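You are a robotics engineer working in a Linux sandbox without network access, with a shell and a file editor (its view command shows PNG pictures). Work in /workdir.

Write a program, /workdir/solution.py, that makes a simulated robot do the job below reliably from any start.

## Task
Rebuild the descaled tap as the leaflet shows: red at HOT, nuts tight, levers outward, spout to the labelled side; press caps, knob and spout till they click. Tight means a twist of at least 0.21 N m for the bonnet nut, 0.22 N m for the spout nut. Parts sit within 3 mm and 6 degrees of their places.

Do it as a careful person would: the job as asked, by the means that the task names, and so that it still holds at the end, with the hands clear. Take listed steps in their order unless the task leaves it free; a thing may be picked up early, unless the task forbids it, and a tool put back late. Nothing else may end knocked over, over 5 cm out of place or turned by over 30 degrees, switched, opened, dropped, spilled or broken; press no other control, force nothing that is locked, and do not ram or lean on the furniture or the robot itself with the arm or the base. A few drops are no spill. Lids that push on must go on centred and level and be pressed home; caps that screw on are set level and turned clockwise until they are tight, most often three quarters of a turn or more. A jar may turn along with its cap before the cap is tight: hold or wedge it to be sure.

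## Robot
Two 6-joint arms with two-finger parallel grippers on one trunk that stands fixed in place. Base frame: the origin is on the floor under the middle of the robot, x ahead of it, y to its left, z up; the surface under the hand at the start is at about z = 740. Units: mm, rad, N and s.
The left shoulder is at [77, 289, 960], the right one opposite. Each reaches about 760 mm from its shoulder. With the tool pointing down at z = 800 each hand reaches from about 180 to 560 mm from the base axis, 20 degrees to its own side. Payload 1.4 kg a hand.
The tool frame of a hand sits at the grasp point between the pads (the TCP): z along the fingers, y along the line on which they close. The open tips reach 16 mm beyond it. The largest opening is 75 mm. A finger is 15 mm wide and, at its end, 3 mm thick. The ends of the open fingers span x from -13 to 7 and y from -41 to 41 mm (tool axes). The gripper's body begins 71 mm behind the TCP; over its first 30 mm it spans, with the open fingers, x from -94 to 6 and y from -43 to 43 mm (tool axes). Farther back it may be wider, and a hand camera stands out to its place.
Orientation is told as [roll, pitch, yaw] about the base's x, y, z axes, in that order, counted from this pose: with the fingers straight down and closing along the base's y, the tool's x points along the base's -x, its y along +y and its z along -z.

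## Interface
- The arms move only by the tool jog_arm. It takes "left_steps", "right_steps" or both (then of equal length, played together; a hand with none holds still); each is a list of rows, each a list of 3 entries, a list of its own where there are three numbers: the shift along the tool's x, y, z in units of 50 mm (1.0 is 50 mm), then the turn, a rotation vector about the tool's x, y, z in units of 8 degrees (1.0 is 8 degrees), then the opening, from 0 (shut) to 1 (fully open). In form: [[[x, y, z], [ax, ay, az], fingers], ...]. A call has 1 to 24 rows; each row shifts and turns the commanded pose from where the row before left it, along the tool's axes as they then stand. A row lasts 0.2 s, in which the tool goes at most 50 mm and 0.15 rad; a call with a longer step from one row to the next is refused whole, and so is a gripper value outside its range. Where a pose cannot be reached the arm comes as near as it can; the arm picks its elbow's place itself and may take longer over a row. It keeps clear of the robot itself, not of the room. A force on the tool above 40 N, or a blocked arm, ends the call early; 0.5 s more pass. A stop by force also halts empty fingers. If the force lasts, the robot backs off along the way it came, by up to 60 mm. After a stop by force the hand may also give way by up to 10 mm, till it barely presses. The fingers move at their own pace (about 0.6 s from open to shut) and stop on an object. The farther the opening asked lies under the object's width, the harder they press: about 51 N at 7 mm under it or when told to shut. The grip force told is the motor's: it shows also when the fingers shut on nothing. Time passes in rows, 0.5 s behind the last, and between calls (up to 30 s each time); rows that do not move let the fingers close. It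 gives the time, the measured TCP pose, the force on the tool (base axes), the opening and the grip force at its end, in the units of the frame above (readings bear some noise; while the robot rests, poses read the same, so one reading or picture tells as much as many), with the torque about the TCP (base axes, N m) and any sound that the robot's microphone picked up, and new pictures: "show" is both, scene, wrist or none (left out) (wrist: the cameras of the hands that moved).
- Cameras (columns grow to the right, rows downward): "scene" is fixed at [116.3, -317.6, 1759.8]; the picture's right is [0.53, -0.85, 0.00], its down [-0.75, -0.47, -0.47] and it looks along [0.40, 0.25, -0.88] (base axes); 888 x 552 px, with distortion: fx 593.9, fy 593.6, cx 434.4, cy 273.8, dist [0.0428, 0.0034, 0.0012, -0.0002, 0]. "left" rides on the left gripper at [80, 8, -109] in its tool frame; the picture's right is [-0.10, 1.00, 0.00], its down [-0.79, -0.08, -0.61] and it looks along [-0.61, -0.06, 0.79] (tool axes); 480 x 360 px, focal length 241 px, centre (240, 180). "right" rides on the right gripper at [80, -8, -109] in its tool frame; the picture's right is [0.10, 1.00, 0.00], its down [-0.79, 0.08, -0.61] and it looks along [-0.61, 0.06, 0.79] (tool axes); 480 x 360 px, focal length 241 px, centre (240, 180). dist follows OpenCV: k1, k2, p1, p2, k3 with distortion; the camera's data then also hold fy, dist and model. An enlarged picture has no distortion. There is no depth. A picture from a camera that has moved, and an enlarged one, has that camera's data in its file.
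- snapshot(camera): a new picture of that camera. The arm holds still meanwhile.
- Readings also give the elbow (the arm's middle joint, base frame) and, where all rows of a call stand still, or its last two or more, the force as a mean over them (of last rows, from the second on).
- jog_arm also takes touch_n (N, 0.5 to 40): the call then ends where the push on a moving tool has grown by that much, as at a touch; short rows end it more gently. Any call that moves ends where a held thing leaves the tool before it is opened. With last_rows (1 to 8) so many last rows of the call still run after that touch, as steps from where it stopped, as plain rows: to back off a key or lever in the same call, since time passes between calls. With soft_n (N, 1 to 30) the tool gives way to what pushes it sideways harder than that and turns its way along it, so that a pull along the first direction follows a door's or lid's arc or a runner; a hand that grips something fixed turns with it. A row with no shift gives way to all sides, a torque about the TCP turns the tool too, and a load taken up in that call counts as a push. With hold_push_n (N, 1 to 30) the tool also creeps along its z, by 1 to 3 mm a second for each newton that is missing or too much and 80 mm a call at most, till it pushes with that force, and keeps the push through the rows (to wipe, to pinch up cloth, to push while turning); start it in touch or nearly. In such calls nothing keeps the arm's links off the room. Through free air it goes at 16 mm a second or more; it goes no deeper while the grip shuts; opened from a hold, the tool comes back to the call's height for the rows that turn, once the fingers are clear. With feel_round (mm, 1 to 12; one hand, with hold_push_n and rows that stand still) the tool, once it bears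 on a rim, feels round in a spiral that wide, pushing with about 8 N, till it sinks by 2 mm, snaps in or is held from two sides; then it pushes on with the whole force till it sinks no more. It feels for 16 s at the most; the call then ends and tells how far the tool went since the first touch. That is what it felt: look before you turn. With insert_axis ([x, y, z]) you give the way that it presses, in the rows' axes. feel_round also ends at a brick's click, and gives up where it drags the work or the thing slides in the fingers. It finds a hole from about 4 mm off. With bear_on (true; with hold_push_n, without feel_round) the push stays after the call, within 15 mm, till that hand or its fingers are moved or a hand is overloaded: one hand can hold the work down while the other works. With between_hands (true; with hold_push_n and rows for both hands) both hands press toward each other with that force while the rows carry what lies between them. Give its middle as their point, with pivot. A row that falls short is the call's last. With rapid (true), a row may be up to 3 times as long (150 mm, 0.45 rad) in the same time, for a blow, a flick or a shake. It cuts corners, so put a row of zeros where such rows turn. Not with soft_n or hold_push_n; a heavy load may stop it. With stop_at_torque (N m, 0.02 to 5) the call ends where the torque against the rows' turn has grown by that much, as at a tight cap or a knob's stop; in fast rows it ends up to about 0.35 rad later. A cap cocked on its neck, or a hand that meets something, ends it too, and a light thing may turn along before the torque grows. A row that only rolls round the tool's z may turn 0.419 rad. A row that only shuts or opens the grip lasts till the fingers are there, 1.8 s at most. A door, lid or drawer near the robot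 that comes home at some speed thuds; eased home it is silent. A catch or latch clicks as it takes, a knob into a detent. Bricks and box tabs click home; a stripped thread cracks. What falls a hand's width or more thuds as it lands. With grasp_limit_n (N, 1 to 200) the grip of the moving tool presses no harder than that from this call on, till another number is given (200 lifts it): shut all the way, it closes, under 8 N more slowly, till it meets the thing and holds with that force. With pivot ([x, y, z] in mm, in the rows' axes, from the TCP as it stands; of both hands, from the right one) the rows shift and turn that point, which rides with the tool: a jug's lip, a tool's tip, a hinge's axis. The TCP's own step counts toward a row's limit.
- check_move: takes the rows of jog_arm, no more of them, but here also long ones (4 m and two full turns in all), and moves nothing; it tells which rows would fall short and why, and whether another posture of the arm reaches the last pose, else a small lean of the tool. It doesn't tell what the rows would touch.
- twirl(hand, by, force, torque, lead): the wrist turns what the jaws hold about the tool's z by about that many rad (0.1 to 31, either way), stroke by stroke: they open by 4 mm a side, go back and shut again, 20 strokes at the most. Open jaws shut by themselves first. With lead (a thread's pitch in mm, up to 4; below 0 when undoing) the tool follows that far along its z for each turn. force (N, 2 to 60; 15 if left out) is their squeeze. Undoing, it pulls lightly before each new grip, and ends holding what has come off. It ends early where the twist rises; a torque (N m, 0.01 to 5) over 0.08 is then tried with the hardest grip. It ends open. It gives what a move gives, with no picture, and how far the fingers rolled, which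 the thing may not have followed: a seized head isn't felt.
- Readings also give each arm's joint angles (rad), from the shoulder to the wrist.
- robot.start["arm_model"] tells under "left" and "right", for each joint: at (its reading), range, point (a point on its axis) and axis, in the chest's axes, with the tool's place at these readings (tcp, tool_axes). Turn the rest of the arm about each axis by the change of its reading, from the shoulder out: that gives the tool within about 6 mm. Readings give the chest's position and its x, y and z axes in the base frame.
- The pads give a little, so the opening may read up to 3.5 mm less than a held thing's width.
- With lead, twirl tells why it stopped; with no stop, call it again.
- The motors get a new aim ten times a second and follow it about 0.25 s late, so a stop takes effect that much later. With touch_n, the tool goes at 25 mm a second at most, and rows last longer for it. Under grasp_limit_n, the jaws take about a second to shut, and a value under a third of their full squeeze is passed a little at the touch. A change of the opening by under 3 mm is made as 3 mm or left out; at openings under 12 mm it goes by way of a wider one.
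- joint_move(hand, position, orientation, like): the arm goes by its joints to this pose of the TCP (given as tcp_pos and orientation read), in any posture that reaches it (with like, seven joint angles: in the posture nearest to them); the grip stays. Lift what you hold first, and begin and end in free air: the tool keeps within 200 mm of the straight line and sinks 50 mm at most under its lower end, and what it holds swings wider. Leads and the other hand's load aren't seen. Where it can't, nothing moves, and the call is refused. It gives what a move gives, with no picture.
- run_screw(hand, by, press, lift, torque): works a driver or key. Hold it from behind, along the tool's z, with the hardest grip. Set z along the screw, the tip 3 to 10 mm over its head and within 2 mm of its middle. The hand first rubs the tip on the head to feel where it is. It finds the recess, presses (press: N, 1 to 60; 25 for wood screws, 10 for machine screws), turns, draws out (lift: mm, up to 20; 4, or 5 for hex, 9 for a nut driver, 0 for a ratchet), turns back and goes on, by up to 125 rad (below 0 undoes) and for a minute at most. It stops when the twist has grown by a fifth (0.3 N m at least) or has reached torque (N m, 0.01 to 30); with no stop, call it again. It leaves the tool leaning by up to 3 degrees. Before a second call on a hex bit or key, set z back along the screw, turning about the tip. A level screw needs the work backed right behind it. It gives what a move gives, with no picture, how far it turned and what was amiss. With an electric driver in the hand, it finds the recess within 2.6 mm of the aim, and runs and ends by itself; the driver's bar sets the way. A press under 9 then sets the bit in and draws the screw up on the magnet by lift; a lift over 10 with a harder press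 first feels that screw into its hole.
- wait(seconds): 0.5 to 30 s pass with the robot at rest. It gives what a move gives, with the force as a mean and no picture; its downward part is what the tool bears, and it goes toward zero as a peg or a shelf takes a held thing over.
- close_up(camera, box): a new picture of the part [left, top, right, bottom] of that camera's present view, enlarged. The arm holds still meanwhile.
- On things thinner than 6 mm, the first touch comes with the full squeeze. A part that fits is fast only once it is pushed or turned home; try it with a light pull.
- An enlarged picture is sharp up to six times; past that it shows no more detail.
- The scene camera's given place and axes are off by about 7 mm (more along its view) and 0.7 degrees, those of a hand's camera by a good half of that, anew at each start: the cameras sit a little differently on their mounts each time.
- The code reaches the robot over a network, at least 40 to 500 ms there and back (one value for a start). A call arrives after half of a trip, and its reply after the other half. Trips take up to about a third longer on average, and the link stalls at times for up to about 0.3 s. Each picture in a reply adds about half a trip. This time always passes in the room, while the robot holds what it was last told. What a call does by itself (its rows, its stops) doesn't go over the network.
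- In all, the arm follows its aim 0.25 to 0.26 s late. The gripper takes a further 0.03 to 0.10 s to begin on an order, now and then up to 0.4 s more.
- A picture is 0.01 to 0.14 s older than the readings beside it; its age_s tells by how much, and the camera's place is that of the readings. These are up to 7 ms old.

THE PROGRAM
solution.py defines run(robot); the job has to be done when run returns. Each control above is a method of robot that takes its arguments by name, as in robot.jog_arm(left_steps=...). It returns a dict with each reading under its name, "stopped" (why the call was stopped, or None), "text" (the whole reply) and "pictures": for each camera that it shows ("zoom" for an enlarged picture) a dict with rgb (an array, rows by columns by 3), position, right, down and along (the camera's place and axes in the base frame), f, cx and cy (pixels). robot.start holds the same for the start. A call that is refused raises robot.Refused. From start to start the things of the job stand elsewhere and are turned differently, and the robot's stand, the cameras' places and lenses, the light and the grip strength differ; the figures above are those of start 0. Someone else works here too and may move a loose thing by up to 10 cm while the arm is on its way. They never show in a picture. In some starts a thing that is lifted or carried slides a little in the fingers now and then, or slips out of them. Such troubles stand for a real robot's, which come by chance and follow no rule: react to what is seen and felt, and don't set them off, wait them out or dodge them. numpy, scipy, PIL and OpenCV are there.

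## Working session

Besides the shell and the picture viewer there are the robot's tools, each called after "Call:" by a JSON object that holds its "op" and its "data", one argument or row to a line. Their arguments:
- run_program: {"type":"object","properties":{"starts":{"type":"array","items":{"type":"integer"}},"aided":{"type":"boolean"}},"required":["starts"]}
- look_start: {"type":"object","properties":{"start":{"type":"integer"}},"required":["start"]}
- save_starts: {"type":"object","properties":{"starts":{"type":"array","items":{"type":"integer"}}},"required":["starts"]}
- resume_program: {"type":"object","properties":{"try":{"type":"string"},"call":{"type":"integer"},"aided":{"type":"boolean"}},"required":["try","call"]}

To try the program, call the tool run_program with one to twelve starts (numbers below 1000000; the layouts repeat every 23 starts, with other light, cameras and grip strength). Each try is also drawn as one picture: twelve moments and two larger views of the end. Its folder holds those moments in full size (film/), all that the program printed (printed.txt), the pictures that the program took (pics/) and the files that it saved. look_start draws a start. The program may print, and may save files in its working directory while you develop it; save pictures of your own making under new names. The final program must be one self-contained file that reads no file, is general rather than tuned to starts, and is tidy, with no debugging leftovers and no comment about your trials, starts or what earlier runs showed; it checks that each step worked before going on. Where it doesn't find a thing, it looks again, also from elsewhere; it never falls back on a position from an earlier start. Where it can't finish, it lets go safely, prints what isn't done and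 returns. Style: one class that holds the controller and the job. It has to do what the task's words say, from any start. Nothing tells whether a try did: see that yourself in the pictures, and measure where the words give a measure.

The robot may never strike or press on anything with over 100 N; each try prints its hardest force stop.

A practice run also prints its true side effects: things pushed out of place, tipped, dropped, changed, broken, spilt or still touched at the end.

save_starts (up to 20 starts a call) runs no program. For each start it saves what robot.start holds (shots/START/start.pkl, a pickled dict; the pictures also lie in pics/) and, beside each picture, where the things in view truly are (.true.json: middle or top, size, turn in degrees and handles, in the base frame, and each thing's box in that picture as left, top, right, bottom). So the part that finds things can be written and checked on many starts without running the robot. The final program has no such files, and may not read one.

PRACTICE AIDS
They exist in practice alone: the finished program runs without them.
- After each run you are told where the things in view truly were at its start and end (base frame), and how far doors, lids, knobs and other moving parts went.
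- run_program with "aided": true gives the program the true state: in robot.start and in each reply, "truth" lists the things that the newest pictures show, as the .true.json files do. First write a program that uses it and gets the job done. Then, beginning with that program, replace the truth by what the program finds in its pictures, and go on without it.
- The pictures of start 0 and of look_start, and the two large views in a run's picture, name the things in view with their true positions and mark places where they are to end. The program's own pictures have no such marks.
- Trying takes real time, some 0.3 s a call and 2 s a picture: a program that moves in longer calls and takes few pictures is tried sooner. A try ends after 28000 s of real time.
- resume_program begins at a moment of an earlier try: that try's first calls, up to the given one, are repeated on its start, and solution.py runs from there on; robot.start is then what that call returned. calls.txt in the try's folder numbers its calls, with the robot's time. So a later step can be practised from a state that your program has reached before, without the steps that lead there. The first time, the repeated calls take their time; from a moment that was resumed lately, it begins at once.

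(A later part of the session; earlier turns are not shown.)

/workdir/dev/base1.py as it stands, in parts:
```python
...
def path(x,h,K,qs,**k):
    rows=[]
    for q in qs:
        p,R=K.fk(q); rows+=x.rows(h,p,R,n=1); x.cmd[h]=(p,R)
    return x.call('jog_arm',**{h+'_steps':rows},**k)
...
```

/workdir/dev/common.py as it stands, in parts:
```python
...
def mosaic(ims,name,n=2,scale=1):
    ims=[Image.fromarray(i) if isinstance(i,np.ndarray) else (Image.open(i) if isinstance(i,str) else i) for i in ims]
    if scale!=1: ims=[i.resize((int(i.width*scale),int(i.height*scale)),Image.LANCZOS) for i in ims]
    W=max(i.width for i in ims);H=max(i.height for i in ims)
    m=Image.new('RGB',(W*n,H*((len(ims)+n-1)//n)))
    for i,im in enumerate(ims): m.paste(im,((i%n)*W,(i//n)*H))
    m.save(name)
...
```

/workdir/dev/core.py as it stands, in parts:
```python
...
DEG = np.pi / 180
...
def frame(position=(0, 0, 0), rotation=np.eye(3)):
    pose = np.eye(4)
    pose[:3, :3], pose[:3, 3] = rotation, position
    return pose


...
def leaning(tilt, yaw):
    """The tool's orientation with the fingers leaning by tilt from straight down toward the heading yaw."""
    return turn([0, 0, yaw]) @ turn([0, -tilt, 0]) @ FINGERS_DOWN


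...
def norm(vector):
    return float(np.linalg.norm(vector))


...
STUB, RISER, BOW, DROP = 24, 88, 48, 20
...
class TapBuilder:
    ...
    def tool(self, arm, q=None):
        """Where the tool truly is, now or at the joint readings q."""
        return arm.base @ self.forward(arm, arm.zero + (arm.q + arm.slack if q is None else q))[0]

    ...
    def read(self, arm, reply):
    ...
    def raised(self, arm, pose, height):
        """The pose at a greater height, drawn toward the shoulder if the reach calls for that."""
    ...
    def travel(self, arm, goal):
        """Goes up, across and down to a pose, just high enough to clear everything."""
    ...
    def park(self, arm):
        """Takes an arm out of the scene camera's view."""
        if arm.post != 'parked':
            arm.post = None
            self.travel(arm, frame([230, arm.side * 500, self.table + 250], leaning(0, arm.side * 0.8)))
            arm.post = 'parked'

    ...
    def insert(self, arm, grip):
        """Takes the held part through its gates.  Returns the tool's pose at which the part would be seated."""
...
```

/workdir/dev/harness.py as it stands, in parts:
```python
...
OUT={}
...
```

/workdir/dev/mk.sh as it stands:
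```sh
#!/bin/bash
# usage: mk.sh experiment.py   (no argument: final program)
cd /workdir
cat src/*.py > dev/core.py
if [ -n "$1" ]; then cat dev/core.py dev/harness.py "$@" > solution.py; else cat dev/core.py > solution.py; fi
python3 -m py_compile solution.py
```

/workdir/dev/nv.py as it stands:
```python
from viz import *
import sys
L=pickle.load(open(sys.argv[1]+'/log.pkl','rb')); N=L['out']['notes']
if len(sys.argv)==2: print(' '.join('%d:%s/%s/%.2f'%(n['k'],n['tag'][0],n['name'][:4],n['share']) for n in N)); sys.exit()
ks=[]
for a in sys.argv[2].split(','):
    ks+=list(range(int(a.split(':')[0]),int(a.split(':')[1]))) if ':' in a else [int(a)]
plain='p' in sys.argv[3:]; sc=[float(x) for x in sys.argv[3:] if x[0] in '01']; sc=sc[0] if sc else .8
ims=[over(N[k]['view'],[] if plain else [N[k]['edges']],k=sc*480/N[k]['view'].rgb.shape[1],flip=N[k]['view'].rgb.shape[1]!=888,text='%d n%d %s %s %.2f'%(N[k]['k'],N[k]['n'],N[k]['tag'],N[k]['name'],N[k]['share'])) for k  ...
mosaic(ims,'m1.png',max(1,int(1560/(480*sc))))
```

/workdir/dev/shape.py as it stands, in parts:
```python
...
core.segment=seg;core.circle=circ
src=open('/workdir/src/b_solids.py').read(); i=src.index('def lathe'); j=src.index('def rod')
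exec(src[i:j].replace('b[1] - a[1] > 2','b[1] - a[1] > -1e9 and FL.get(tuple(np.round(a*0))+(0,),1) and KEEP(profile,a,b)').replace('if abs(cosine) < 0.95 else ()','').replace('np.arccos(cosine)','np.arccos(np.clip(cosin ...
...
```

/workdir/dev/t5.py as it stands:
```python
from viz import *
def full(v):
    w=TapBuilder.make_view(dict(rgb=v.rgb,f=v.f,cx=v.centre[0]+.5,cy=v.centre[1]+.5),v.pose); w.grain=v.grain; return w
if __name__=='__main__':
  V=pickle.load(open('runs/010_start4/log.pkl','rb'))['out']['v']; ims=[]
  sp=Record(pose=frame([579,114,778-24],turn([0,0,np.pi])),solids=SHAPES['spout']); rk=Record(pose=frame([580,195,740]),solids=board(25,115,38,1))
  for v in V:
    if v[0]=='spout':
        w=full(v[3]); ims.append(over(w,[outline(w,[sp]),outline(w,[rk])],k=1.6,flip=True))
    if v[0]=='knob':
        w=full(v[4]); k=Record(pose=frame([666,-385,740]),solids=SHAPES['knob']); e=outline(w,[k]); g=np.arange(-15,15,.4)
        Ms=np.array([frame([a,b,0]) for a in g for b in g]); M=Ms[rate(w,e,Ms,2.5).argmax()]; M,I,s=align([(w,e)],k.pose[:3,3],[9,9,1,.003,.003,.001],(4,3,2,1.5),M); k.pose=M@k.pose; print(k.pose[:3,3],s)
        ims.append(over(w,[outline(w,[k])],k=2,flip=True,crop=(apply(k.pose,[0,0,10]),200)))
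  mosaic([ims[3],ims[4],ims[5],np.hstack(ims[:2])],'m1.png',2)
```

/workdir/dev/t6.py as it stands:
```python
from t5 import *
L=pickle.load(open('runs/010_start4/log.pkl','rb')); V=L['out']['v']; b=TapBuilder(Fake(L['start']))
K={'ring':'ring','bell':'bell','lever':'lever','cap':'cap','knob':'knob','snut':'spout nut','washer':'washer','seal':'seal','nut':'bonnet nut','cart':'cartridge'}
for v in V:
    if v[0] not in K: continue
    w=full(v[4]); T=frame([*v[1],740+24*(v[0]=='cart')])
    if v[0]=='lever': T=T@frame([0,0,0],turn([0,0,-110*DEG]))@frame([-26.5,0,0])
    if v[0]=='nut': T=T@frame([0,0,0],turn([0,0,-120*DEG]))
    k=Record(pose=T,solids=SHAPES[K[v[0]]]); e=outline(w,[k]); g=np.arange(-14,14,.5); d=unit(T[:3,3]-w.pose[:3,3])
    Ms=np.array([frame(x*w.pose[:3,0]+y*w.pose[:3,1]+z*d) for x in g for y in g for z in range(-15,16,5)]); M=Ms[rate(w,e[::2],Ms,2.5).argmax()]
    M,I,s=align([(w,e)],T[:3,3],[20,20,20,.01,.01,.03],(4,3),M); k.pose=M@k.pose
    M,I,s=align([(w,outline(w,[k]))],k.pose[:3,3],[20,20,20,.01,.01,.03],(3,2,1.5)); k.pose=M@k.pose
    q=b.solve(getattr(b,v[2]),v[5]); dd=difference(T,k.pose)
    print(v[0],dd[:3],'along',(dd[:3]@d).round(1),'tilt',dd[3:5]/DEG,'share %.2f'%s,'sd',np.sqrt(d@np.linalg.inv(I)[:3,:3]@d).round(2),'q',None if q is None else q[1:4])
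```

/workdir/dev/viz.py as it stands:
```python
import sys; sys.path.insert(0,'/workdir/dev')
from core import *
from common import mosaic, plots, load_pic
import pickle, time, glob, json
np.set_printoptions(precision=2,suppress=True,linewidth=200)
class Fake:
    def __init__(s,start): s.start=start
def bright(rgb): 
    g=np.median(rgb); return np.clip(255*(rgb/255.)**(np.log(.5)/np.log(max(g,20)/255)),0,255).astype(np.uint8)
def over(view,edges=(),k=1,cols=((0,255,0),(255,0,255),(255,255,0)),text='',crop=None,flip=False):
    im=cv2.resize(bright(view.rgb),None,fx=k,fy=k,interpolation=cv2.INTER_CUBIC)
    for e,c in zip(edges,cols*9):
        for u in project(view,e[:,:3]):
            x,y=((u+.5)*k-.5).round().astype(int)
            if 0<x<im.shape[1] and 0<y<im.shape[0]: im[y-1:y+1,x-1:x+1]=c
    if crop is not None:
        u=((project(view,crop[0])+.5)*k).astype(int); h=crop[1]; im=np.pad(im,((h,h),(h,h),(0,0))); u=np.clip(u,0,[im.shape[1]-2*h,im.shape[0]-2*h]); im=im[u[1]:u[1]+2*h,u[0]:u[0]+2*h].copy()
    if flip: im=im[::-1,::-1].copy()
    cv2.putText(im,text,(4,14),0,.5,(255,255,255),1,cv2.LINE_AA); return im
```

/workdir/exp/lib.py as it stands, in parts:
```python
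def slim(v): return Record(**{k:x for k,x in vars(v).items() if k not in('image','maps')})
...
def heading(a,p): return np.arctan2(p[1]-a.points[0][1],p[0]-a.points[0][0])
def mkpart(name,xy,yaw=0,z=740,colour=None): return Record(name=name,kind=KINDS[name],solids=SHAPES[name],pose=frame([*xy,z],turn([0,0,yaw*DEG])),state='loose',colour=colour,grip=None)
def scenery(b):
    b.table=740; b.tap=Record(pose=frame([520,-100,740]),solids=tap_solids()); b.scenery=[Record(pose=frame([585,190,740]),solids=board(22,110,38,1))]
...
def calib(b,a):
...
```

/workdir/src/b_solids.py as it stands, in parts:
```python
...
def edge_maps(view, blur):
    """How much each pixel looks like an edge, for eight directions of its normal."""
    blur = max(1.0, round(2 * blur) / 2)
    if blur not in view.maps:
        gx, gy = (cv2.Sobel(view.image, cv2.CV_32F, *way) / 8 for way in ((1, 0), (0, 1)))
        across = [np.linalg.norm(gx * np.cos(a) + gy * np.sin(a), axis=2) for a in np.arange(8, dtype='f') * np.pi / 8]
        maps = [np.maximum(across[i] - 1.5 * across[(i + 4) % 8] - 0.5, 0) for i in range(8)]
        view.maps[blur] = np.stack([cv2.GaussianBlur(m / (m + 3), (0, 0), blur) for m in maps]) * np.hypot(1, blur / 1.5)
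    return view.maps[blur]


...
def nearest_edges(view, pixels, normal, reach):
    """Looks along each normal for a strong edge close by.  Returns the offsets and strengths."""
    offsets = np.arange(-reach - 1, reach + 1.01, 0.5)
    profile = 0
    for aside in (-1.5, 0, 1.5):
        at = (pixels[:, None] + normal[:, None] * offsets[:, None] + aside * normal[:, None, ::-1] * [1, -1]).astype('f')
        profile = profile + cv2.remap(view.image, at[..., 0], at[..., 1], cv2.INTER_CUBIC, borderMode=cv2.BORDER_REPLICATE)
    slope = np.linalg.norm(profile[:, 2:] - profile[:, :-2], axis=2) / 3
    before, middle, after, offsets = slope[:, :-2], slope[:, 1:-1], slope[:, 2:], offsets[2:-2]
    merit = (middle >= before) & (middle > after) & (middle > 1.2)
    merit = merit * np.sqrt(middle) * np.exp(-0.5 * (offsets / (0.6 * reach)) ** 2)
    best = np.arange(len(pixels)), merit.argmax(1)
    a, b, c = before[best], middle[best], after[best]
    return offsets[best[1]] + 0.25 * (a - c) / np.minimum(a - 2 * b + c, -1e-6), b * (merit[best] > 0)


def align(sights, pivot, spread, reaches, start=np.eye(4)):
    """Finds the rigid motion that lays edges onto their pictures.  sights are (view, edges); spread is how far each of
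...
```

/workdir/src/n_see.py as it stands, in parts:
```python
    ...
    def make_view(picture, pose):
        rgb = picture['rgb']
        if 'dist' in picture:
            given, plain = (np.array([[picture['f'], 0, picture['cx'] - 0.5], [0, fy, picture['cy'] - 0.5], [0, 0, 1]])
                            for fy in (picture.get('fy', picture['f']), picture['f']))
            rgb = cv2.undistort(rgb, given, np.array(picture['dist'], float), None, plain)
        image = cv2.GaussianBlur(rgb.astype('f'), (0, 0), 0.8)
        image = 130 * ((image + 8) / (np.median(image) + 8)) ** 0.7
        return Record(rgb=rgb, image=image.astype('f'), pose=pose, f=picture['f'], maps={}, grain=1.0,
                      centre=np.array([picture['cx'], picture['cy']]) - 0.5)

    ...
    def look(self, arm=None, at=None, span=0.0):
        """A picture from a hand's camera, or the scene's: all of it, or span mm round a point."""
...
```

Call:
{"op": "run_program", "data": {
  "starts": [4]
}}

```text
start 4: the program ran to its end; ended at 149 s after 67 calls; force stops 0; side effects: none; picture: runs/012_start4/film.png
truly, at the start (base frame, mm): trim ring middle [406.0, -224.0, 744.0], turned -99.0 degrees; trim ring middle [378.0, -322.0, 744.0], turned -89.0 degrees; trim ring middle [421.0, -468.0, 744.0], turned -68.0 degrees; seat washer middle [407.0, 106.0, 745.0], turned -110.0 degrees; red cartridge middle [585.0, 220.0, 791.0], turned -90.0 degrees; valve bell middle [456.0, -318.0, 761.0], turned -94.0 degrees; tap lever middle [654.0, -234.0, 746.0], turned -107.0 degrees; seat washer middle [395.0, 159.0, 745.0], turned -57.0 degrees; blue cartridge middle [585.0, 275.0, 791.0], turned -90.0 degrees; valve bell middle [466.0, -394.0, 761.0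], turned -99.0 degrees; tap lever middle [647.0, -447.0, 746.0], turned -127.0 degrees; spout seal middle [421.0, 46.0, 745.0], turned -59.0 degrees; lift rod middle [585.0, 165.0, 785.0], turned -90.0 degrees; bonnet nut middle [490.0, 169.0, 747.0], turned -106.0 degrees; red index cap middle [553.0, -404.0, 746.0], turned -92.0 degrees; bonnet nut middle [437.0, 271.0, 747.0], turned -120.0 degrees
truly, at the end (base frame, mm): trim ring middle [384.0, -158.0, 744.0], turned -99.0 degrees; trim ring middle [378.0, -322.0, 744.0], turned -89.0 degrees; trim ring middle [421.0, -468.0, 744.0], turned -68.0 degrees; seat washer middle [407.0, 106.0, 745.0], turned -110.0 degrees; red cartridge middle [585.0, 220.0, 791.0], turned -90.0 degrees; valve bell middle [456.0, -318.0, 761.0], turned -94.0 degrees; tap lever middle [654.0, -234.0, 746.0], turned -107.0 degrees; seat washer middle [395.0, 159.0, 745.0], turned -57.0 degrees; blue cartridge middle [585.0, 275.0, 791.0], turned -90.0 degrees; valve bell middle [466.0, -394.0, 761.0], turned -99.0 degrees; tap lever middle [647.0, -447.0, 746.0], turned -127.0 degrees; spout seal middle [421.0, 46.0, 745.0], turned -59.0 degrees; lift rod middle [585.0, 165.0, 785.0], turned -90.0 degrees; bonnet nut middle [490.0, 169.0, 747.0], turned -106.0 degrees; red index cap middle [553.0, -404.0, 746.0], turned -92.0 degrees; bonnet nut middle [437.0, 271.0, 747.0], turned -120.0 degrees
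fingers True [  81.21   11.22 -107.23]
left 0.85 [-2.3   7.91 -3.98]
left 0.85 [ 2.79  3.12 -1.31]
left 0.84 [ 1.1  -0.92  2.88]
left 0.92 [0.09 0.25 0.89]
left 0.82 [ 1.4   1.2  -0.45]
fingers True [  79.88   -9.03 -108.56]
right 0.85 [-0.88 -5.9  -1.65]
right 0.89 [ 2.53  1.03 -0.07]
right 0.90 [ 0.49 -1.74  0.35]
right 0.87 [-0.45  1.02  0.33]
right 0.80 [ 0.13 -0.91  0.63]
== checkpoint cal call 33 t 81.7
## ring 1 left 
    take 14 [ 408.64 -207.88  740.65] [ 7.45 -9.61 21.89 -0.82 -0.38 -0.14]
    take 3 [ 409.13 -210.01  740.68] [ 1.48  1.23  2.17 -0.49 -0.24 -0.07]
    settled [-0.1   0.63  1.45 -1.88 -0.91 -0.11]
    width 0.0 10.6
Traceback (most recent call last):
  File "solution.py", line 1110, in run
    try: main(spy)
         ~~~~^^^^^
  File "solution.py", line 1182, in main
    fit_simple(b,p); save(b,str(i))
    ~~~~~~~~~~^^^^^
  File "solution.py", line 1161, in fit_simple
    b.take(a,p,g1)
    ~~~~~~^^^^^^^^
  File "solution.py", line 1019, in take
    raise Setback('the fingers missed it')
<run_path>.Setback: the fingers missed it
calls 67 sim t 148.9 real 76 cpu 8
```

```bash
cd /workdir && python3 dev/nv.py runs/012_start4 && python3 dev/nv.py runs/012_start4 0:3 1
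```

```text
0:m/ring/0.68 1:m/ring/0.67 2:m/ring/0.71
```

View /workdir/m1.png

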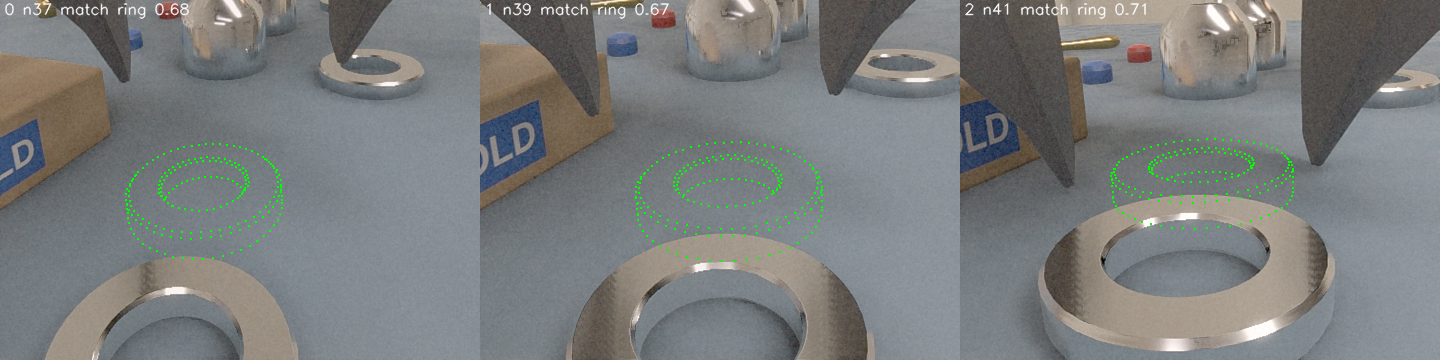

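```bash
cd /workdir && cat exp/e1.py | head -30; python3 - <<'E'
import sys; sys.path.insert(0,'dev')
from viz import *
ims=[]
for s in range(12):
    st=pickle.load(open(f'shots/{s}/start.pkl','rb')); ims.append(st['pictures']['scene']['rgb'])
mosaic(ims,'m1.png',4,.44)
E
```

```text
def main(spy):
    b=TapBuilder(spy); a=b.right
    for arm in b.arms: b.synchronise(arm)
    b.move(b.left,frame([260,400,990],leaning(0,0.3)),30)
    cam=b.camera_pose(spy.start['pictures']['scene']); sp=spy.start['pictures']['scene']
    OUT['f']=[]
    def shot():
        T=b.tool(a); d=apply(inverse(cam),apply(T,[-15,0,-25])); u=d[:2]/d[2]*sp['f']+[sp['cx'],sp['cy']]
        OUT['f'].append((b.call('close_up',camera='scene',box=[int(u[0])-74,int(u[1])-46,int(u[0])+74,int(u[1])+46])['pictures']['zoom'],T,a.width))
    p=np.array([560,-250,1150.]); v=unit(cam[:3,3]-p); z=unit(np.cross(np.cross(v,[1,0,0]),v))
    for op,R in((0,np.array([-v,np.cross(z,-v),z]).T),(0,np.array([np.cross(v,z),v,z]).T),(75,np.array([np.cross(v,z),v,z]).T)):
        a.opening=op; q=b.solve(a,frame(p,R)); print(q)
        if q is not None:
            b.follow(a,np.linspace(a.q,q,22)[1:]); b.call('wait',seconds=1); shot()
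    rng=np.random.default_rng(0); OUT['s']=[]
    q=b.solve(a,frame([450,-280,900],leaning(.4,0))); b.follow(a,np.linspace(a.q,q,22)[1:])
    for i in range(14):
        p=np.array([rng.uniform(400,530),rng.uniform(-400,-200),rng.uniform(830,870)]); T=frame(p,leaning(rng.uniform(.4,.55),np.arctan2(p[1]+300,p[0]-60)+rng.uniform(-.2,.2)))
        b.move(a,shifted(T,[0,0,45]),30); b.move(a,T,10); e0=difference(T,b.tool(a)); n=spy.n; tr=[]
        P=b.pulse
        def pulse(arm,step):
            q=arm.q;k=arm.kick.copy(); P(arm,step); OUT['s'].append((i,step,arm.q-q,k,arm.lag.copy()))
        b.pulse=pulse; ok=b.settle(a,T); del b.pulse
        print(i,'e0',e0[:3],e0[3:]/DEG,'n',spy.n-n,ok,difference(T,b.tool(a))[:3])
    print(a.lag*1000,a.kick*1000)
```

View /workdir/m1.png

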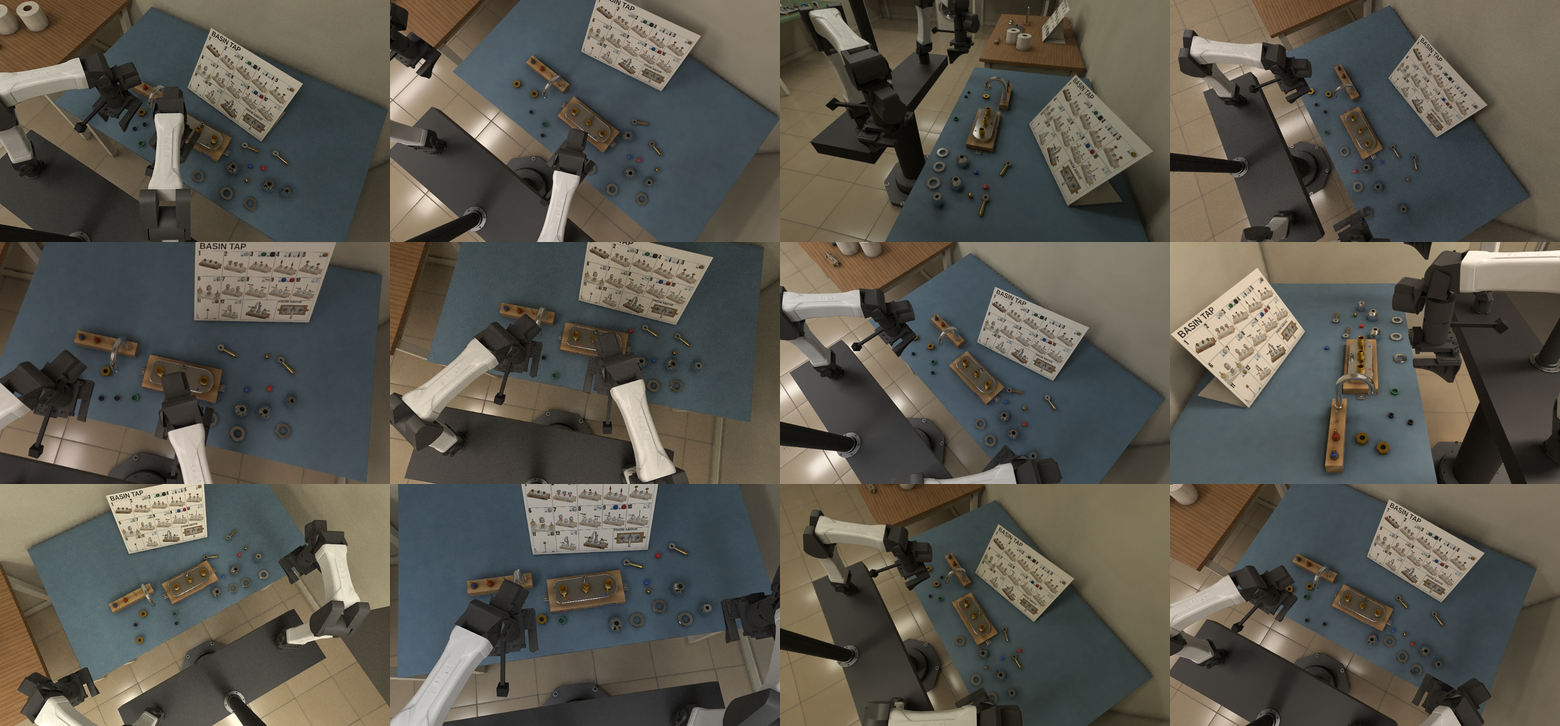

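```bash
cd /workdir && python3 - <<'E'
p='src/b_solids.py'; s=open(p).read()
s=s.replace("- 1.5 * across[(i + 4) % 8] - 0.5, 0)","- 1.5 * across[(i + 4) % 8] - view.noise, 0)")
s=s.replace("(middle > 1.2)","(middle > 0.6 + 1.7 * view.noise)")
open(p,'w').write(s)
p='src/n_see.py'; s=open(p).read()
s=s.replace('''        image = 130 * ((image + 8) / (np.median(image) + 8)) ** 0.7
        return Record(rgb=rgb, image=image.astype('f'), pose=pose, f=picture['f'], maps={}, grain=1.0,''','''        image = (130 * ((image + 8) / (np.median(image) + 8)) ** 0.7).astype('f')
        noise = float(np.percentile(np.linalg.norm(cv2.Sobel(image, cv2.CV_32F, 1, 0) / 8, axis=2), 45))
        return Record(rgb=rgb, image=image, noise=noise, pose=pose, f=picture['f'], maps={}, grain=1.0,''')
open(p,'w').write(s)
E
cat > dev/n1.py <<'E'
from t5 import *
N=pickle.load(open('runs/012_start4/log.pkl','rb'))['out']['notes']
for n in N:
    w=full(n['view']); print('false',w.noise,align([(w,n['edges'].astype(float))],n['poses'][0][1][:3,3],[3,3,1,.001,.001,.001],(3,2,1.5))[2])
E
dev/mk.sh; python3 dev/n1.py; python3 dev/t6.py | awk '{printf "%s ",$1; for(i=1;i<=NF;i++) if($i=="share") printf "%s, ",$(i+1)}'
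cat > exp/e5.py <<'E'
def main(spy):
    b=TapBuilder(spy); scenery(b); b.parts=[mkpart('spout',(585,110),180,778-STUB)]
    for a in b.arms: b.park(a)
    OUT['scene']=slim(b.look()); OUT['tiles']=[]; OUT['side']=[]
    for a in b.arms:
        calib(b,a); OUT['side'].append(slim(b.look(a)))
        for k,y in enumerate((-75,60,195,330) if a.side>0 else (-210,-345,-480)):
            for x in (395,525,655)[::1-2*(k%2)]:
                c=np.array([x,y,750.]); h=heading(a,c); r=norm((c-a.points[0])[:2]); way=np.array([np.cos(h),np.sin(h),0])
                T=b.raised(a,frame(a.points[0]*[1,1,0]+max(r-100,260)*way+[0,0,975],leaning(12*DEG,h)),975)
                b.travel(a,T); OUT['tiles'].append((c,slim(b.look(a,c,200))))
        if a.side>0:
            b.travel(a,frame([400,260,900],leaning(25*DEG,-20*DEG))); OUT['rack']=slim(b.look(a,np.array([570,190,820]),260))
        b.park(a)
E
dev/mk.sh exp/lib.py exp/e5.py
```

```text
false 1.3474944829940796 0.24074074074074073
false 1.5523722171783447 0.2761904761904762
false 1.520033597946167 0.31
ring 0.96, ring 0.97, ring 0.92, bell 0.89, bell 0.88, bell 0.90, lever 0.91, lever 0.92, lever 0.83, cap 1.00, cap 0.97, cap 0.97, knob 0.79, knob 0.90, knob 0.71, snut 0.89, snut 0.85, snut 0.90, washer 0.77, washer 0.83, washer 0.85, seal 1.00, seal 0.99, seal 0.98, nut 1.00, nut 0.99, nut 1.00, cart 0.93, cart 0.94, cart 0.98, 
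```

Call:
{"op": "run_program", "data": {
  "starts": [0,2,3,7,8,10]
}}

```text
start 0: the program ran to its end; ended at 176 s after 78 calls; force stops 0; side effects: none; picture: runs/013_start0/film.png
truly, at the start (base frame, mm): trim ring middle [369.0, -192.0, 744.0], turned -80.0 degrees; trim ring middle [371.0, -320.0, 744.0], turned -101.0 degrees; trim ring middle [384.0, -412.0, 744.0], turned -81.0 degrees; seat washer middle [444.0, 128.0, 745.0], turned -129.0 degrees; red cartridge middle [585.0, 220.0, 791.0], turned -90.0 degrees; valve bell middle [466.0, -293.0, 761.0], turned -101.0 degrees; tap lever middle [586.0, -317.0, 746.0], turned -84.0 degrees; seat washer middle [404.0, 152.0, 745.0], turned -96.0 degrees; blue cartridge middle [585.0, 275.0, 791.0], turned -90.0 degrees; valve bell middle [478.0, -440.0, 761.0], turned -72.0 degrees; tap lever middle [613.0, -439.0, 746.0], turned -103.0 degrees; spout seal middle [362.0, 84.0, 745.0], turned -57.0 degrees; lift rod middle [585.0, 165.0, 785.0], turned -90.0 degrees; bonnet nut middle [483.0, 173.0, 747.0], turned -93.0 degrees; red index cap middle [537.0, -397.0, 746.0], turned -108.0 degrees; bonnet nut middle [518.0, 233.0, 747.0], turned -111.0 degrees
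truly, at the end (base frame, mm): trim ring middle [369.0, -192.0, 744.0], turned -80.0 degrees; trim ring middle [371.0, -320.0, 744.0], turned -101.0 degrees; trim ring middle [384.0, -412.0, 744.0], turned -81.0 degrees; seat washer middle [444.0, 128.0, 745.0], turned -129.0 degrees; red cartridge middle [585.0, 220.0, 791.0], turned -90.0 degrees; valve bell middle [466.0, -293.0, 761.0], turned -101.0 degrees; tap lever middle [586.0, -317.0, 746.0], turned -84.0 degrees; seat washer middle [404.0, 152.0, 745.0], turned -96.0 degrees; blue cartridge middle [585.0, 275.0, 791.0], turned -90.0 degrees; valve bell middle [478.0, -440.0, 761.0], turned -72.0 degrees; tap lever middle [613.0, -439.0, 746.0], turned -103.0 degrees; spout seal middle [362.0, 84.0, 745.0], turned -57.0 degrees; bonnet nut middle [483.0, 173.0, 747.0], turned -93.0 degrees; red index cap middle [537.0, -397.0, 746.0], turned -108.0 degrees; bonnet nut middle [518.0, 233.0, 747.0], turned -111.0 degrees; blue index cap middle [517.0, -349.0, 746.0], turned -104.0 degrees
fingers True [  83.56    6.02 -111.3 ]
left 0.72 [-1.63 -3.03  1.4 ]
left 0.84 [ 0.18  1.05 -2.69]
left 0.75 [ 1.52 -0.48  2.02]
left 0.80 [-1.19  1.18  0.34]
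left 0.77 [-0.57  0.02 -0.38]
fingers True [  79.6    -5.58 -111.  ]
right 0.81 [-0.16  2.09  0.42]
right 0.85 [ 1.32 -1.95 -0.26]
right 0.92 [ 0.63 -2.02  0.42]
right 0.86 [ 0.02 -0.15  0.51]
right 0.82 [-0.28 -1.53  1.41]
calls 78 sim t 175.3 real 100 cpu 6

start 2: the program ran to its end; ended at 140 s after 77 calls; force stops 0; side effects: none; picture: runs/013_start2/film.png
truly, at the start (base frame, mm): trim ring middle [372.0, -281.0, 744.0], turned -95.0 degrees; trim ring middle [384.0, -354.0, 744.0], turned -68.0 degrees; trim ring middle [389.0, -428.0, 744.0], turned -91.0 degrees; seat washer middle [360.0, 155.0, 745.0], turned -118.0 degrees; red cartridge middle [585.0, 220.0, 791.0], turned -90.0 degrees; valve bell middle [467.0, -313.0, 761.0], turned -100.0 degrees; tap lever middle [640.0, -301.0, 746.0], turned -110.0 degrees; seat washer middle [365.0, 201.0, 745.0], turned -69.0 degrees; blue cartridge middle [585.0, 275.0, 791.0], turned -90.0 degrees; valve bell middle [474.0, -417.0, 761.0], turned -106.0 degrees; tap lever middle [586.0, -469.0, 746.0], turned -95.0 degrees; spout seal middle [362.0, -52.0, 745.0], turned -80.0 degrees; lift rod middle [585.0, 165.0, 785.0], turned -90.0 degrees; bonnet nut middle [474.0, 178.0, 747.0], turned -80.0 degrees; red index cap middle [582.0, -399.0, 746.0], turned -109.0 degrees; bonnet nut middle [459.0, 291.0, 747.0], turned -118.0 degrees
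truly, at the end (base frame, mm): trim ring middle [372.0, -281.0, 744.0], turned -95.0 degrees; trim ring middle [384.0, -354.0, 744.0], turned -68.0 degrees; trim ring middle [389.0, -428.0, 744.0], turned -91.0 degrees; seat washer middle [360.0, 155.0, 745.0], turned -118.0 degrees; red cartridge middle [585.0, 220.0, 791.0], turned -90.0 degrees; valve bell middle [467.0, -313.0, 761.0], turned -100.0 degrees; tap lever middle [640.0, -301.0, 746.0], turned -110.0 degrees; seat washer middle [365.0, 201.0, 745.0], turned -69.0 degrees; blue cartridge middle [585.0, 275.0, 791.0], turned -90.0 degrees; valve bell middle [474.0, -417.0, 761.0], turned -106.0 degrees; tap lever middle [586.0, -469.0, 746.0], turned -95.0 degrees; spout seal middle [362.0, -52.0, 745.0], turned -80.0 degrees; bonnet nut middle [474.0, 178.0, 747.0], turned -80.0 degrees; red index cap middle [582.0, -399.0, 746.0], turned -109.0 degrees; bonnet nut middle [459.0, 291.0, 747.0], turned -118.0 degrees; blue index cap middle [533.0, -345.0, 746.0], turned -70.0 degrees
fingers True [  82.41   11.43 -110.73]
left 0.79 [-2.56 -1.54 -0.51]
left 0.80 [ 1.98  2.63 -2.31]
left 0.79 [1.52 0.51 2.77]
left 0.80 [-0.97  1.69  0.73]
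left 0.75 [ 0.43 -0.08  0.5 ]
fingers True [  80.8   -10.74 -107.9 ]
right 0.85 [ 0.81 -1.42  0.87]
right 0.83 [ 0.53 -2.17  0.35]
right 0.89 [ 0.24 -2.42  0.15]
right 0.85 [-0.42 -0.32  0.58]
right 0.81 [ 0.45 -1.49  0.92]
calls 77 sim t 139.7 real 86 cpu 6

start 3: the program ran to its end; ended at 150 s after 77 calls; force stops 0; side effects: none; picture: runs/013_start3/film.png
truly, at the start (base frame, mm): trim ring middle [398.0, -146.0, 744.0], turned -117.0 degrees; trim ring middle [378.0, -332.0, 744.0], turned -69.0 degrees; trim ring middle [364.0, -454.0, 744.0], turned -86.0 degrees; seat washer middle [378.0, 158.0, 745.0], turned -77.0 degrees; red cartridge middle [585.0, 220.0, 791.0], turned -90.0 degrees; valve bell middle [458.0, -272.0, 761.0], turned -86.0 degrees; tap lever middle [630.0, -273.0, 746.0], turned -88.0 degrees; seat washer middle [404.0, 97.0, 745.0], turned -121.0 degrees; blue cartridge middle [585.0, 275.0, 791.0], turned -90.0 degrees; valve bell middle [463.0, -377.0, 761.0], turned -128.0 degrees; tap lever middle [688.0, -367.0, 746.0], turned -109.0 degrees; spout seal middle [360.0, -12.0, 745.0], turned -68.0 degrees; lift rod middle [585.0, 165.0, 785.0], turned -90.0 degrees; bonnet nut middle [465.0, 180.0, 747.0], turned -93.0 degrees; red index cap middle [402.0, -262.0, 746.0], turned -74.0 degrees; bonnet nut middle [385.0, 242.0, 747.0], turned -121.0 degrees
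truly, at the end (base frame, mm): trim ring middle [398.0, -146.0, 744.0], turned -117.0 degrees; trim ring middle [378.0, -332.0, 744.0], turned -69.0 degrees; trim ring middle [364.0, -454.0, 744.0], turned -86.0 degrees; seat washer middle [378.0, 158.0, 745.0], turned -77.0 degrees; red cartridge middle [585.0, 220.0, 791.0], turned -90.0 degrees; valve bell middle [458.0, -272.0, 761.0], turned -86.0 degrees; tap lever middle [630.0, -273.0, 746.0], turned -88.0 degrees; seat washer middle [404.0, 97.0, 745.0], turned -121.0 degrees; blue cartridge middle [585.0, 275.0, 791.0], turned -90.0 degrees; valve bell middle [463.0, -377.0, 761.0], turned -128.0 degrees; tap lever middle [688.0, -367.0, 746.0], turned -109.0 degrees; spout seal middle [360.0, -12.0, 745.0], turned -68.0 degrees; bonnet nut middle [465.0, 180.0, 747.0], turned -93.0 degrees; red index cap middle [402.0, -262.0, 746.0], turned -74.0 degrees; bonnet nut middle [385.0, 242.0, 747.0], turned -121.0 degrees; blue index cap middle [539.0, -284.0, 746.0], turned -108.0 degrees
fingers True [  86.38    5.21 -112.62]
left 0.84 [ 1.92  8.91 -2.2 ]
left 0.87 [ 0.51  1.53 -2.14]
left 0.88 [ 1.42 -1.16  2.62]
left 0.87 [-0.53  0.86  0.25]
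left 0.84 [ 0.95  0.82 -0.37]
fingers True [  80.32   -9.09 -112.07]
right 0.86 [-1.62 -0.24 -1.12]
right 0.83 [ 1.86 -1.63  1.27]
right 0.92 [ 1.11 -2.56  0.81]
right 0.86 [0.32 0.2  0.63]
right 0.80 [ 0.17 -1.53  1.  ]
calls 77 sim t 149.8 real 91 cpu 7

start 7: the program ran to its end; ended at 8 s after 3 calls; force stops 0; side effects: none; picture: runs/013_start7/film.png
truly, at the start (base frame, mm): trim ring middle [372.0, -146.0, 744.0], turned -100.0 degrees; trim ring middle [377.0, -278.0, 744.0], turned -93.0 degrees; trim ring middle [364.0, -396.0, 744.0], turned -83.0 degrees; seat washer middle [368.0, 144.0, 745.0], turned -63.0 degrees; red cartridge middle [585.0, 220.0, 791.0], turned -90.0 degrees; valve bell middle [463.0, -280.0, 761.0], turned -93.0 degrees; tap lever middle [581.0, -304.0, 746.0], turned -96.0 degrees; seat washer middle [424.0, 119.0, 745.0], turned -66.0 degrees; blue cartridge middle [585.0, 275.0, 791.0], turned -90.0 degrees; valve bell middle [470.0, -414.0, 761.0], turned -92.0 degrees; tap lever middle [634.0, -413.0, 746.0], turned -90.0 degrees; spout seal middle [406.0, 22.0, 745.0], turned -77.0 degrees; lift rod middle [585.0, 165.0, 785.0], turned -90.0 degrees; bonnet nut middle [513.0, 203.0, 747.0], turned -105.0 degrees; red index cap middle [520.0, -352.0, 746.0], turned -78.0 degrees; bonnet nut middle [455.0, 233.0, 747.0], turned -81.0 degrees
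truly, at the end (base frame, mm): trim ring middle [372.0, -146.0, 744.0], turned -100.0 degrees; trim ring middle [377.0, -278.0, 744.0], turned -93.0 degrees; trim ring middle [364.0, -396.0, 744.0], turned -83.0 degrees; seat washer middle [368.0, 144.0, 745.0], turned -63.0 degrees; red cartridge middle [585.0, 220.0, 791.0], turned -90.0 degrees; valve bell middle [463.0, -280.0, 761.0], turned -93.0 degrees; tap lever middle [581.0, -304.0, 746.0], turned -96.0 degrees; seat washer middle [424.0, 119.0, 745.0], turned -66.0 degrees; blue cartridge middle [585.0, 275.0, 791.0], turned -90.0 degrees; valve bell middle [470.0, -414.0, 761.0], turned -92.0 degrees; tap lever middle [634.0, -413.0, 746.0], turned -90.0 degrees; spout seal middle [406.0, 22.0, 745.0], turned -77.0 degrees; lift rod middle [585.0, 165.0, 785.0], turned -90.0 degrees; bonnet nut middle [513.0, 203.0, 747.0], turned -105.0 degrees; red index cap middle [520.0, -352.0, 746.0], turned -78.0 degrees; bonnet nut middle [455.0, 233.0, 747.0], turned -81.0 degrees
Traceback (most recent call last):
  File "solution.py", line 1111, in run
    try: main(spy)
         ~~~~^^^^^
  File "solution.py", line 1161, in main
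    for a in b.arms: b.park(a)
                     ~~~~~~^^^
  File "solution.py", line 821, in park
    self.travel(arm, frame([230, arm.side * 500, self.table + 250], leaning(0, arm.side * 0.8)))
    ~~~~~~~~~~~^^^^^^^^^^^^^^^^^^^^^^^^^^^^^^^^^^^^^^^^^^^^^^^^^^^^^^^^^^^^^^^^^^^^^^^^^^^^^^^^^
  File "solution.py", line 804, in travel
    first, last = self.raised(arm, start, height), self.raised(arm, goal, height)
                  ~~~~~~~~~~~^^^^^^^^^^^^^^^^^^^^
  File "solution.py", line 789, in raised
    raise Setback('a pose is out of reach')
<run_path>.Setback: a pose is out of reach
calls 3 sim t 7.9 real 4 cpu 1

start 8: the program ran to its end; ended at 138 s after 75 calls; force stops 0; side effects: none; picture: runs/013_start8/film.png
truly, at the start (base frame, mm): trim ring middle [389.0, -277.0, 744.0], turned -92.0 degrees; trim ring middle [382.0, -348.0, 744.0], turned -96.0 degrees; trim ring middle [376.0, -450.0, 744.0], turned -76.0 degrees; seat washer middle [371.0, 58.0, 745.0], turned -115.0 degrees; red cartridge middle [585.0, 220.0, 791.0], turned -90.0 degrees; valve bell middle [407.0, -190.0, 761.0], turned -75.0 degrees; tap lever middle [589.0, -262.0, 746.0], turned -114.0 degrees; seat washer middle [460.0, 237.0, 745.0], turned -61.0 degrees; blue cartridge middle [585.0, 275.0, 791.0], turned -90.0 degrees; valve bell middle [463.0, -330.0, 761.0], turned -109.0 degrees; tap lever middle [646.0, -420.0, 746.0], turned -71.0 degrees; spout seal middle [416.0, 43.0, 745.0], turned -76.0 degrees; lift rod middle [585.0, 165.0, 785.0], turned -90.0 degrees; bonnet nut middle [490.0, 179.0, 747.0], turned -113.0 degrees; red index cap middle [529.0, -398.0, 746.0], turned -73.0 degrees; bonnet nut middle [383.0, 250.0, 747.0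], turned -112.0 degrees
truly, at the end (base frame, mm): trim ring middle [389.0, -277.0, 744.0], turned -92.0 degrees; trim ring middle [382.0, -348.0, 744.0], turned -96.0 degrees; trim ring middle [376.0, -450.0, 744.0], turned -76.0 degrees; seat washer middle [371.0, 58.0, 745.0], turned -115.0 degrees; red cartridge middle [585.0, 220.0, 791.0], turned -90.0 degrees; valve bell middle [407.0, -190.0, 761.0], turned -75.0 degrees; tap lever middle [589.0, -262.0, 746.0], turned -114.0 degrees; seat washer middle [460.0, 237.0, 745.0], turned -61.0 degrees; blue cartridge middle [585.0, 275.0, 791.0], turned -90.0 degrees; valve bell middle [463.0, -330.0, 761.0], turned -109.0 degrees; tap lever middle [646.0, -420.0, 746.0], turned -71.0 degrees; spout seal middle [416.0, 43.0, 745.0], turned -76.0 degrees; lift rod middle [585.0, 165.0, 785.0], turned -90.0 degrees; bonnet nut middle [490.0, 179.0, 747.0], turned -113.0 degrees; red index cap middle [529.0, -398.0, 746.0], turned -73.0 degrees; bonnet nut middle [383.0, 250.0, 747.0], turned -112.0 degrees
fingers True [  80.45    5.62 -114.23]
left 0.79 [-1.15 -5.28 -1.17]
left 0.80 [ 2.55  3.59 -3.47]
left 0.77 [1.61 2.4  3.52]
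left 0.83 [-0.72  1.7   1.14]
left 0.82 [-0.14  1.    0.02]
fingers True [  82.22   -6.89 -106.92]
right 0.82 [1.47 2.09 0.52]
right 0.82 [ 0.67 -1.04 -0.26]
right 0.89 [ 0.4  -1.13  1.18]
right 0.85 [ 0.35 -1.05  1.23]
right 0.69 [-0.24 -1.45  0.94]
calls 75 sim t 137.8 real 85 cpu 6

start 10: the program ran to its end; ended at 144 s after 77 calls; force stops 0; side effects: none; picture: runs/013_start10/film.png
truly, at the start (base frame, mm): trim ring middle [398.0, -164.0, 744.0], turned -67.0 degrees; trim ring middle [375.0, -358.0, 744.0], turned -106.0 degrees; trim ring middle [395.0, -460.0, 744.0], turned -76.0 degrees; seat washer middle [381.0, 133.0, 745.0], turned -70.0 degrees; red cartridge middle [585.0, 220.0, 791.0], turned -90.0 degrees; valve bell middle [461.0, -276.0, 761.0], turned -89.0 degrees; tap lever middle [613.0, -254.0, 746.0], turned -107.0 degrees; seat washer middle [489.0, 204.0, 745.0], turned -74.0 degrees; blue cartridge middle [585.0, 275.0, 791.0], turned -90.0 degrees; valve bell middle [479.0, -398.0, 761.0], turned -105.0 degrees; tap lever middle [584.0, -389.0, 746.0], turned -93.0 degrees; spout seal middle [421.0, 89.0, 745.0], turned -110.0 degrees; lift rod middle [585.0, 165.0, 785.0], turned -90.0 degrees; bonnet nut middle [444.0, 178.0, 747.0], turned -96.0 degrees; red index cap middle [625.0, -353.0, 746.0], turned -86.0 degrees; bonnet nut middle [449.0, 290.0, 747.0], turned -125.0 degrees
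truly, at the end (base frame, mm): trim ring middle [398.0, -164.0, 744.0], turned -67.0 degrees; trim ring middle [375.0, -358.0, 744.0], turned -106.0 degrees; trim ring middle [395.0, -460.0, 744.0], turned -76.0 degrees; seat washer middle [381.0, 133.0, 745.0], turned -70.0 degrees; red cartridge middle [585.0, 220.0, 791.0], turned -90.0 degrees; valve bell middle [461.0, -276.0, 761.0], turned -89.0 degrees; tap lever middle [613.0, -254.0, 746.0], turned -107.0 degrees; seat washer middle [489.0, 204.0, 745.0], turned -74.0 degrees; blue cartridge middle [585.0, 275.0, 791.0], turned -90.0 degrees; valve bell middle [479.0, -398.0, 761.0], turned -105.0 degrees; tap lever middle [584.0, -389.0, 746.0], turned -93.0 degrees; spout seal middle [421.0, 89.0, 745.0], turned -110.0 degrees; bonnet nut middle [444.0, 178.0, 747.0], turned -96.0 degrees; red index cap middle [625.0, -353.0, 746.0], turned -86.0 degrees; bonnet nut middle [449.0, 290.0, 747.0], turned -125.0 degrees; blue index cap middle [532.0, -339.0, 746.0], turned -111.0 degrees
fingers True [  78.73    6.19 -107.  ]
left 0.68 [-0.08  4.19 -1.75]
left 0.72 [ 0.87  1.05 -1.26]
left 0.64 [0. 0. 0.]
left 0.72 [0.54 0.94 1.56]
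left 0.71 [ 0.37 -0.33  0.36]
fingers True [  78.67   -5.24 -112.94]
right 0.86 [ 0.03 -6.95 -1.53]
right 0.92 [0.53 0.09 1.76]
right 0.94 [ 0.97 -1.09  0.95]
right 0.91 [-0.59  0.76 -0.34]
right 0.86 [ 0.55 -0.81 -0.02]
calls 77 sim t 144.2 real 88 cpu 6
```

```bash
cd /workdir && python3 - <<'E'
import sys; sys.path.insert(0,'dev')
from viz import *
for s in range(12):
    st=pickle.load(open(f'shots/{s}/start.pkl','rb')); b=TapBuilder(Fake(st))
    print(s,*[(b.tool(a)[:3,3].round(),a.q.round(1)) for a in b.arms])
O=pickle.load(open('runs/013_start10/log.pkl','rb'))['out']
mosaic([over(v,k=.64,flip=True,text=str(c[:2])) for c,v in O['tiles']]+[over(O['rack'],k=.64,flip=True),over(O['side'][0],k=.64,flip=True),over(O['side'][1],k=.64,flip=True),over(O['scene'],k=.345)],'m1.png',5)
E
```

```text
0 (array([314., 109., 989.]), array([0.6, 0.3, 1.4, 1.4, 1.6, 0.6])) (array([ 314., -112.,  988.]), array([0.6, 0.3, 1.4, 1.4, 1.6, 0.5]))
1 (array([ 261.,  462., 1012.]), array([-0.6,  0.1,  1.6,  1.5,  1.6, -0.6])) (array([ 295., -155.,  988.]), array([0.5, 0.2, 1.6, 1.3, 1.6, 0.5]))
2 (array([306., 131., 988.]), array([0.5, 0.2, 1.5, 1.4, 1.6, 0.5])) (array([ 259., -468.,  985.]), array([-0.6,  0.1,  1.7,  1.3,  1.6, -0.6]))
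3 (array([297., 149., 989.]), array([0.5, 0.2, 1.6, 1.4, 1.6, 0.5])) (array([ 269., -454., 1009.]), array([-0.5,  0.1,  1.6,  1.4,  1.6, -0.5]))
4 (array([307., 145., 990.]), array([0.5, 0.2, 1.6, 1.4, 1.6, 0.5])) (array([ 309., -145.,  994.]), array([0.5, 0.2, 1.6, 1.4, 1.6, 0.5]))
5 (array([316., 112., 989.]), array([0.6, 0.3, 1.4, 1.4, 1.6, 0.6])) (array([ 297., -153., 1028.]), array([0.5, 0.2, 1.4, 1.5, 1.6, 0.5]))
6 (array([297., 152., 988.]), array([0.5, 0.2, 1.6, 1.3, 1.6, 0.5])) (array([ 260., -462.,  987.]), array([-0.6,  0.1,  1.7,  1.4,  1.6, -0.6]))
7 (array([304., 146., 988.]), array([0.5, 0.2, 1.6, 1.4, 1.6, 0.5])) (array([ 272., -451., 1029.]), array([-0.5,  0.1,  1.5,  1.5,  1.6, -0.5]))
8 (array([260., 464., 985.]), array([-0.6,  0.1,  1.7,  1.4,  1.6, -0.6])) (array([ 267., -463.,  985.]), array([-0.6,  0.1,  1.7,  1.3,  1.6, -0.6]))
9 (array([314., 116., 990.]), array([0.5, 0.3, 1.5, 1.4, 1.6, 0.5])) (array([ 264., -468.,  990.]), array([-0.6,  0.1,  1.7,  1.4,  1.6, -0.6]))
10 (array([313., 120., 989.]), array([0.5, 0.3, 1.5, 1.4, 1.6, 0.5])) (array([ 266., -459.,  985.]), array([-0.6,  0.1,  1.7,  1.4,  1.6, -0.6]))
11 (array([301., 150., 988.]), array([0.5, 0.2, 1.6, 1.4, 1.6, 0.5])) (array([ 267., -466.,  990.]), array([-0.6,  0.1,  1.7,  1.4,  1.6, -0.6]))
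```

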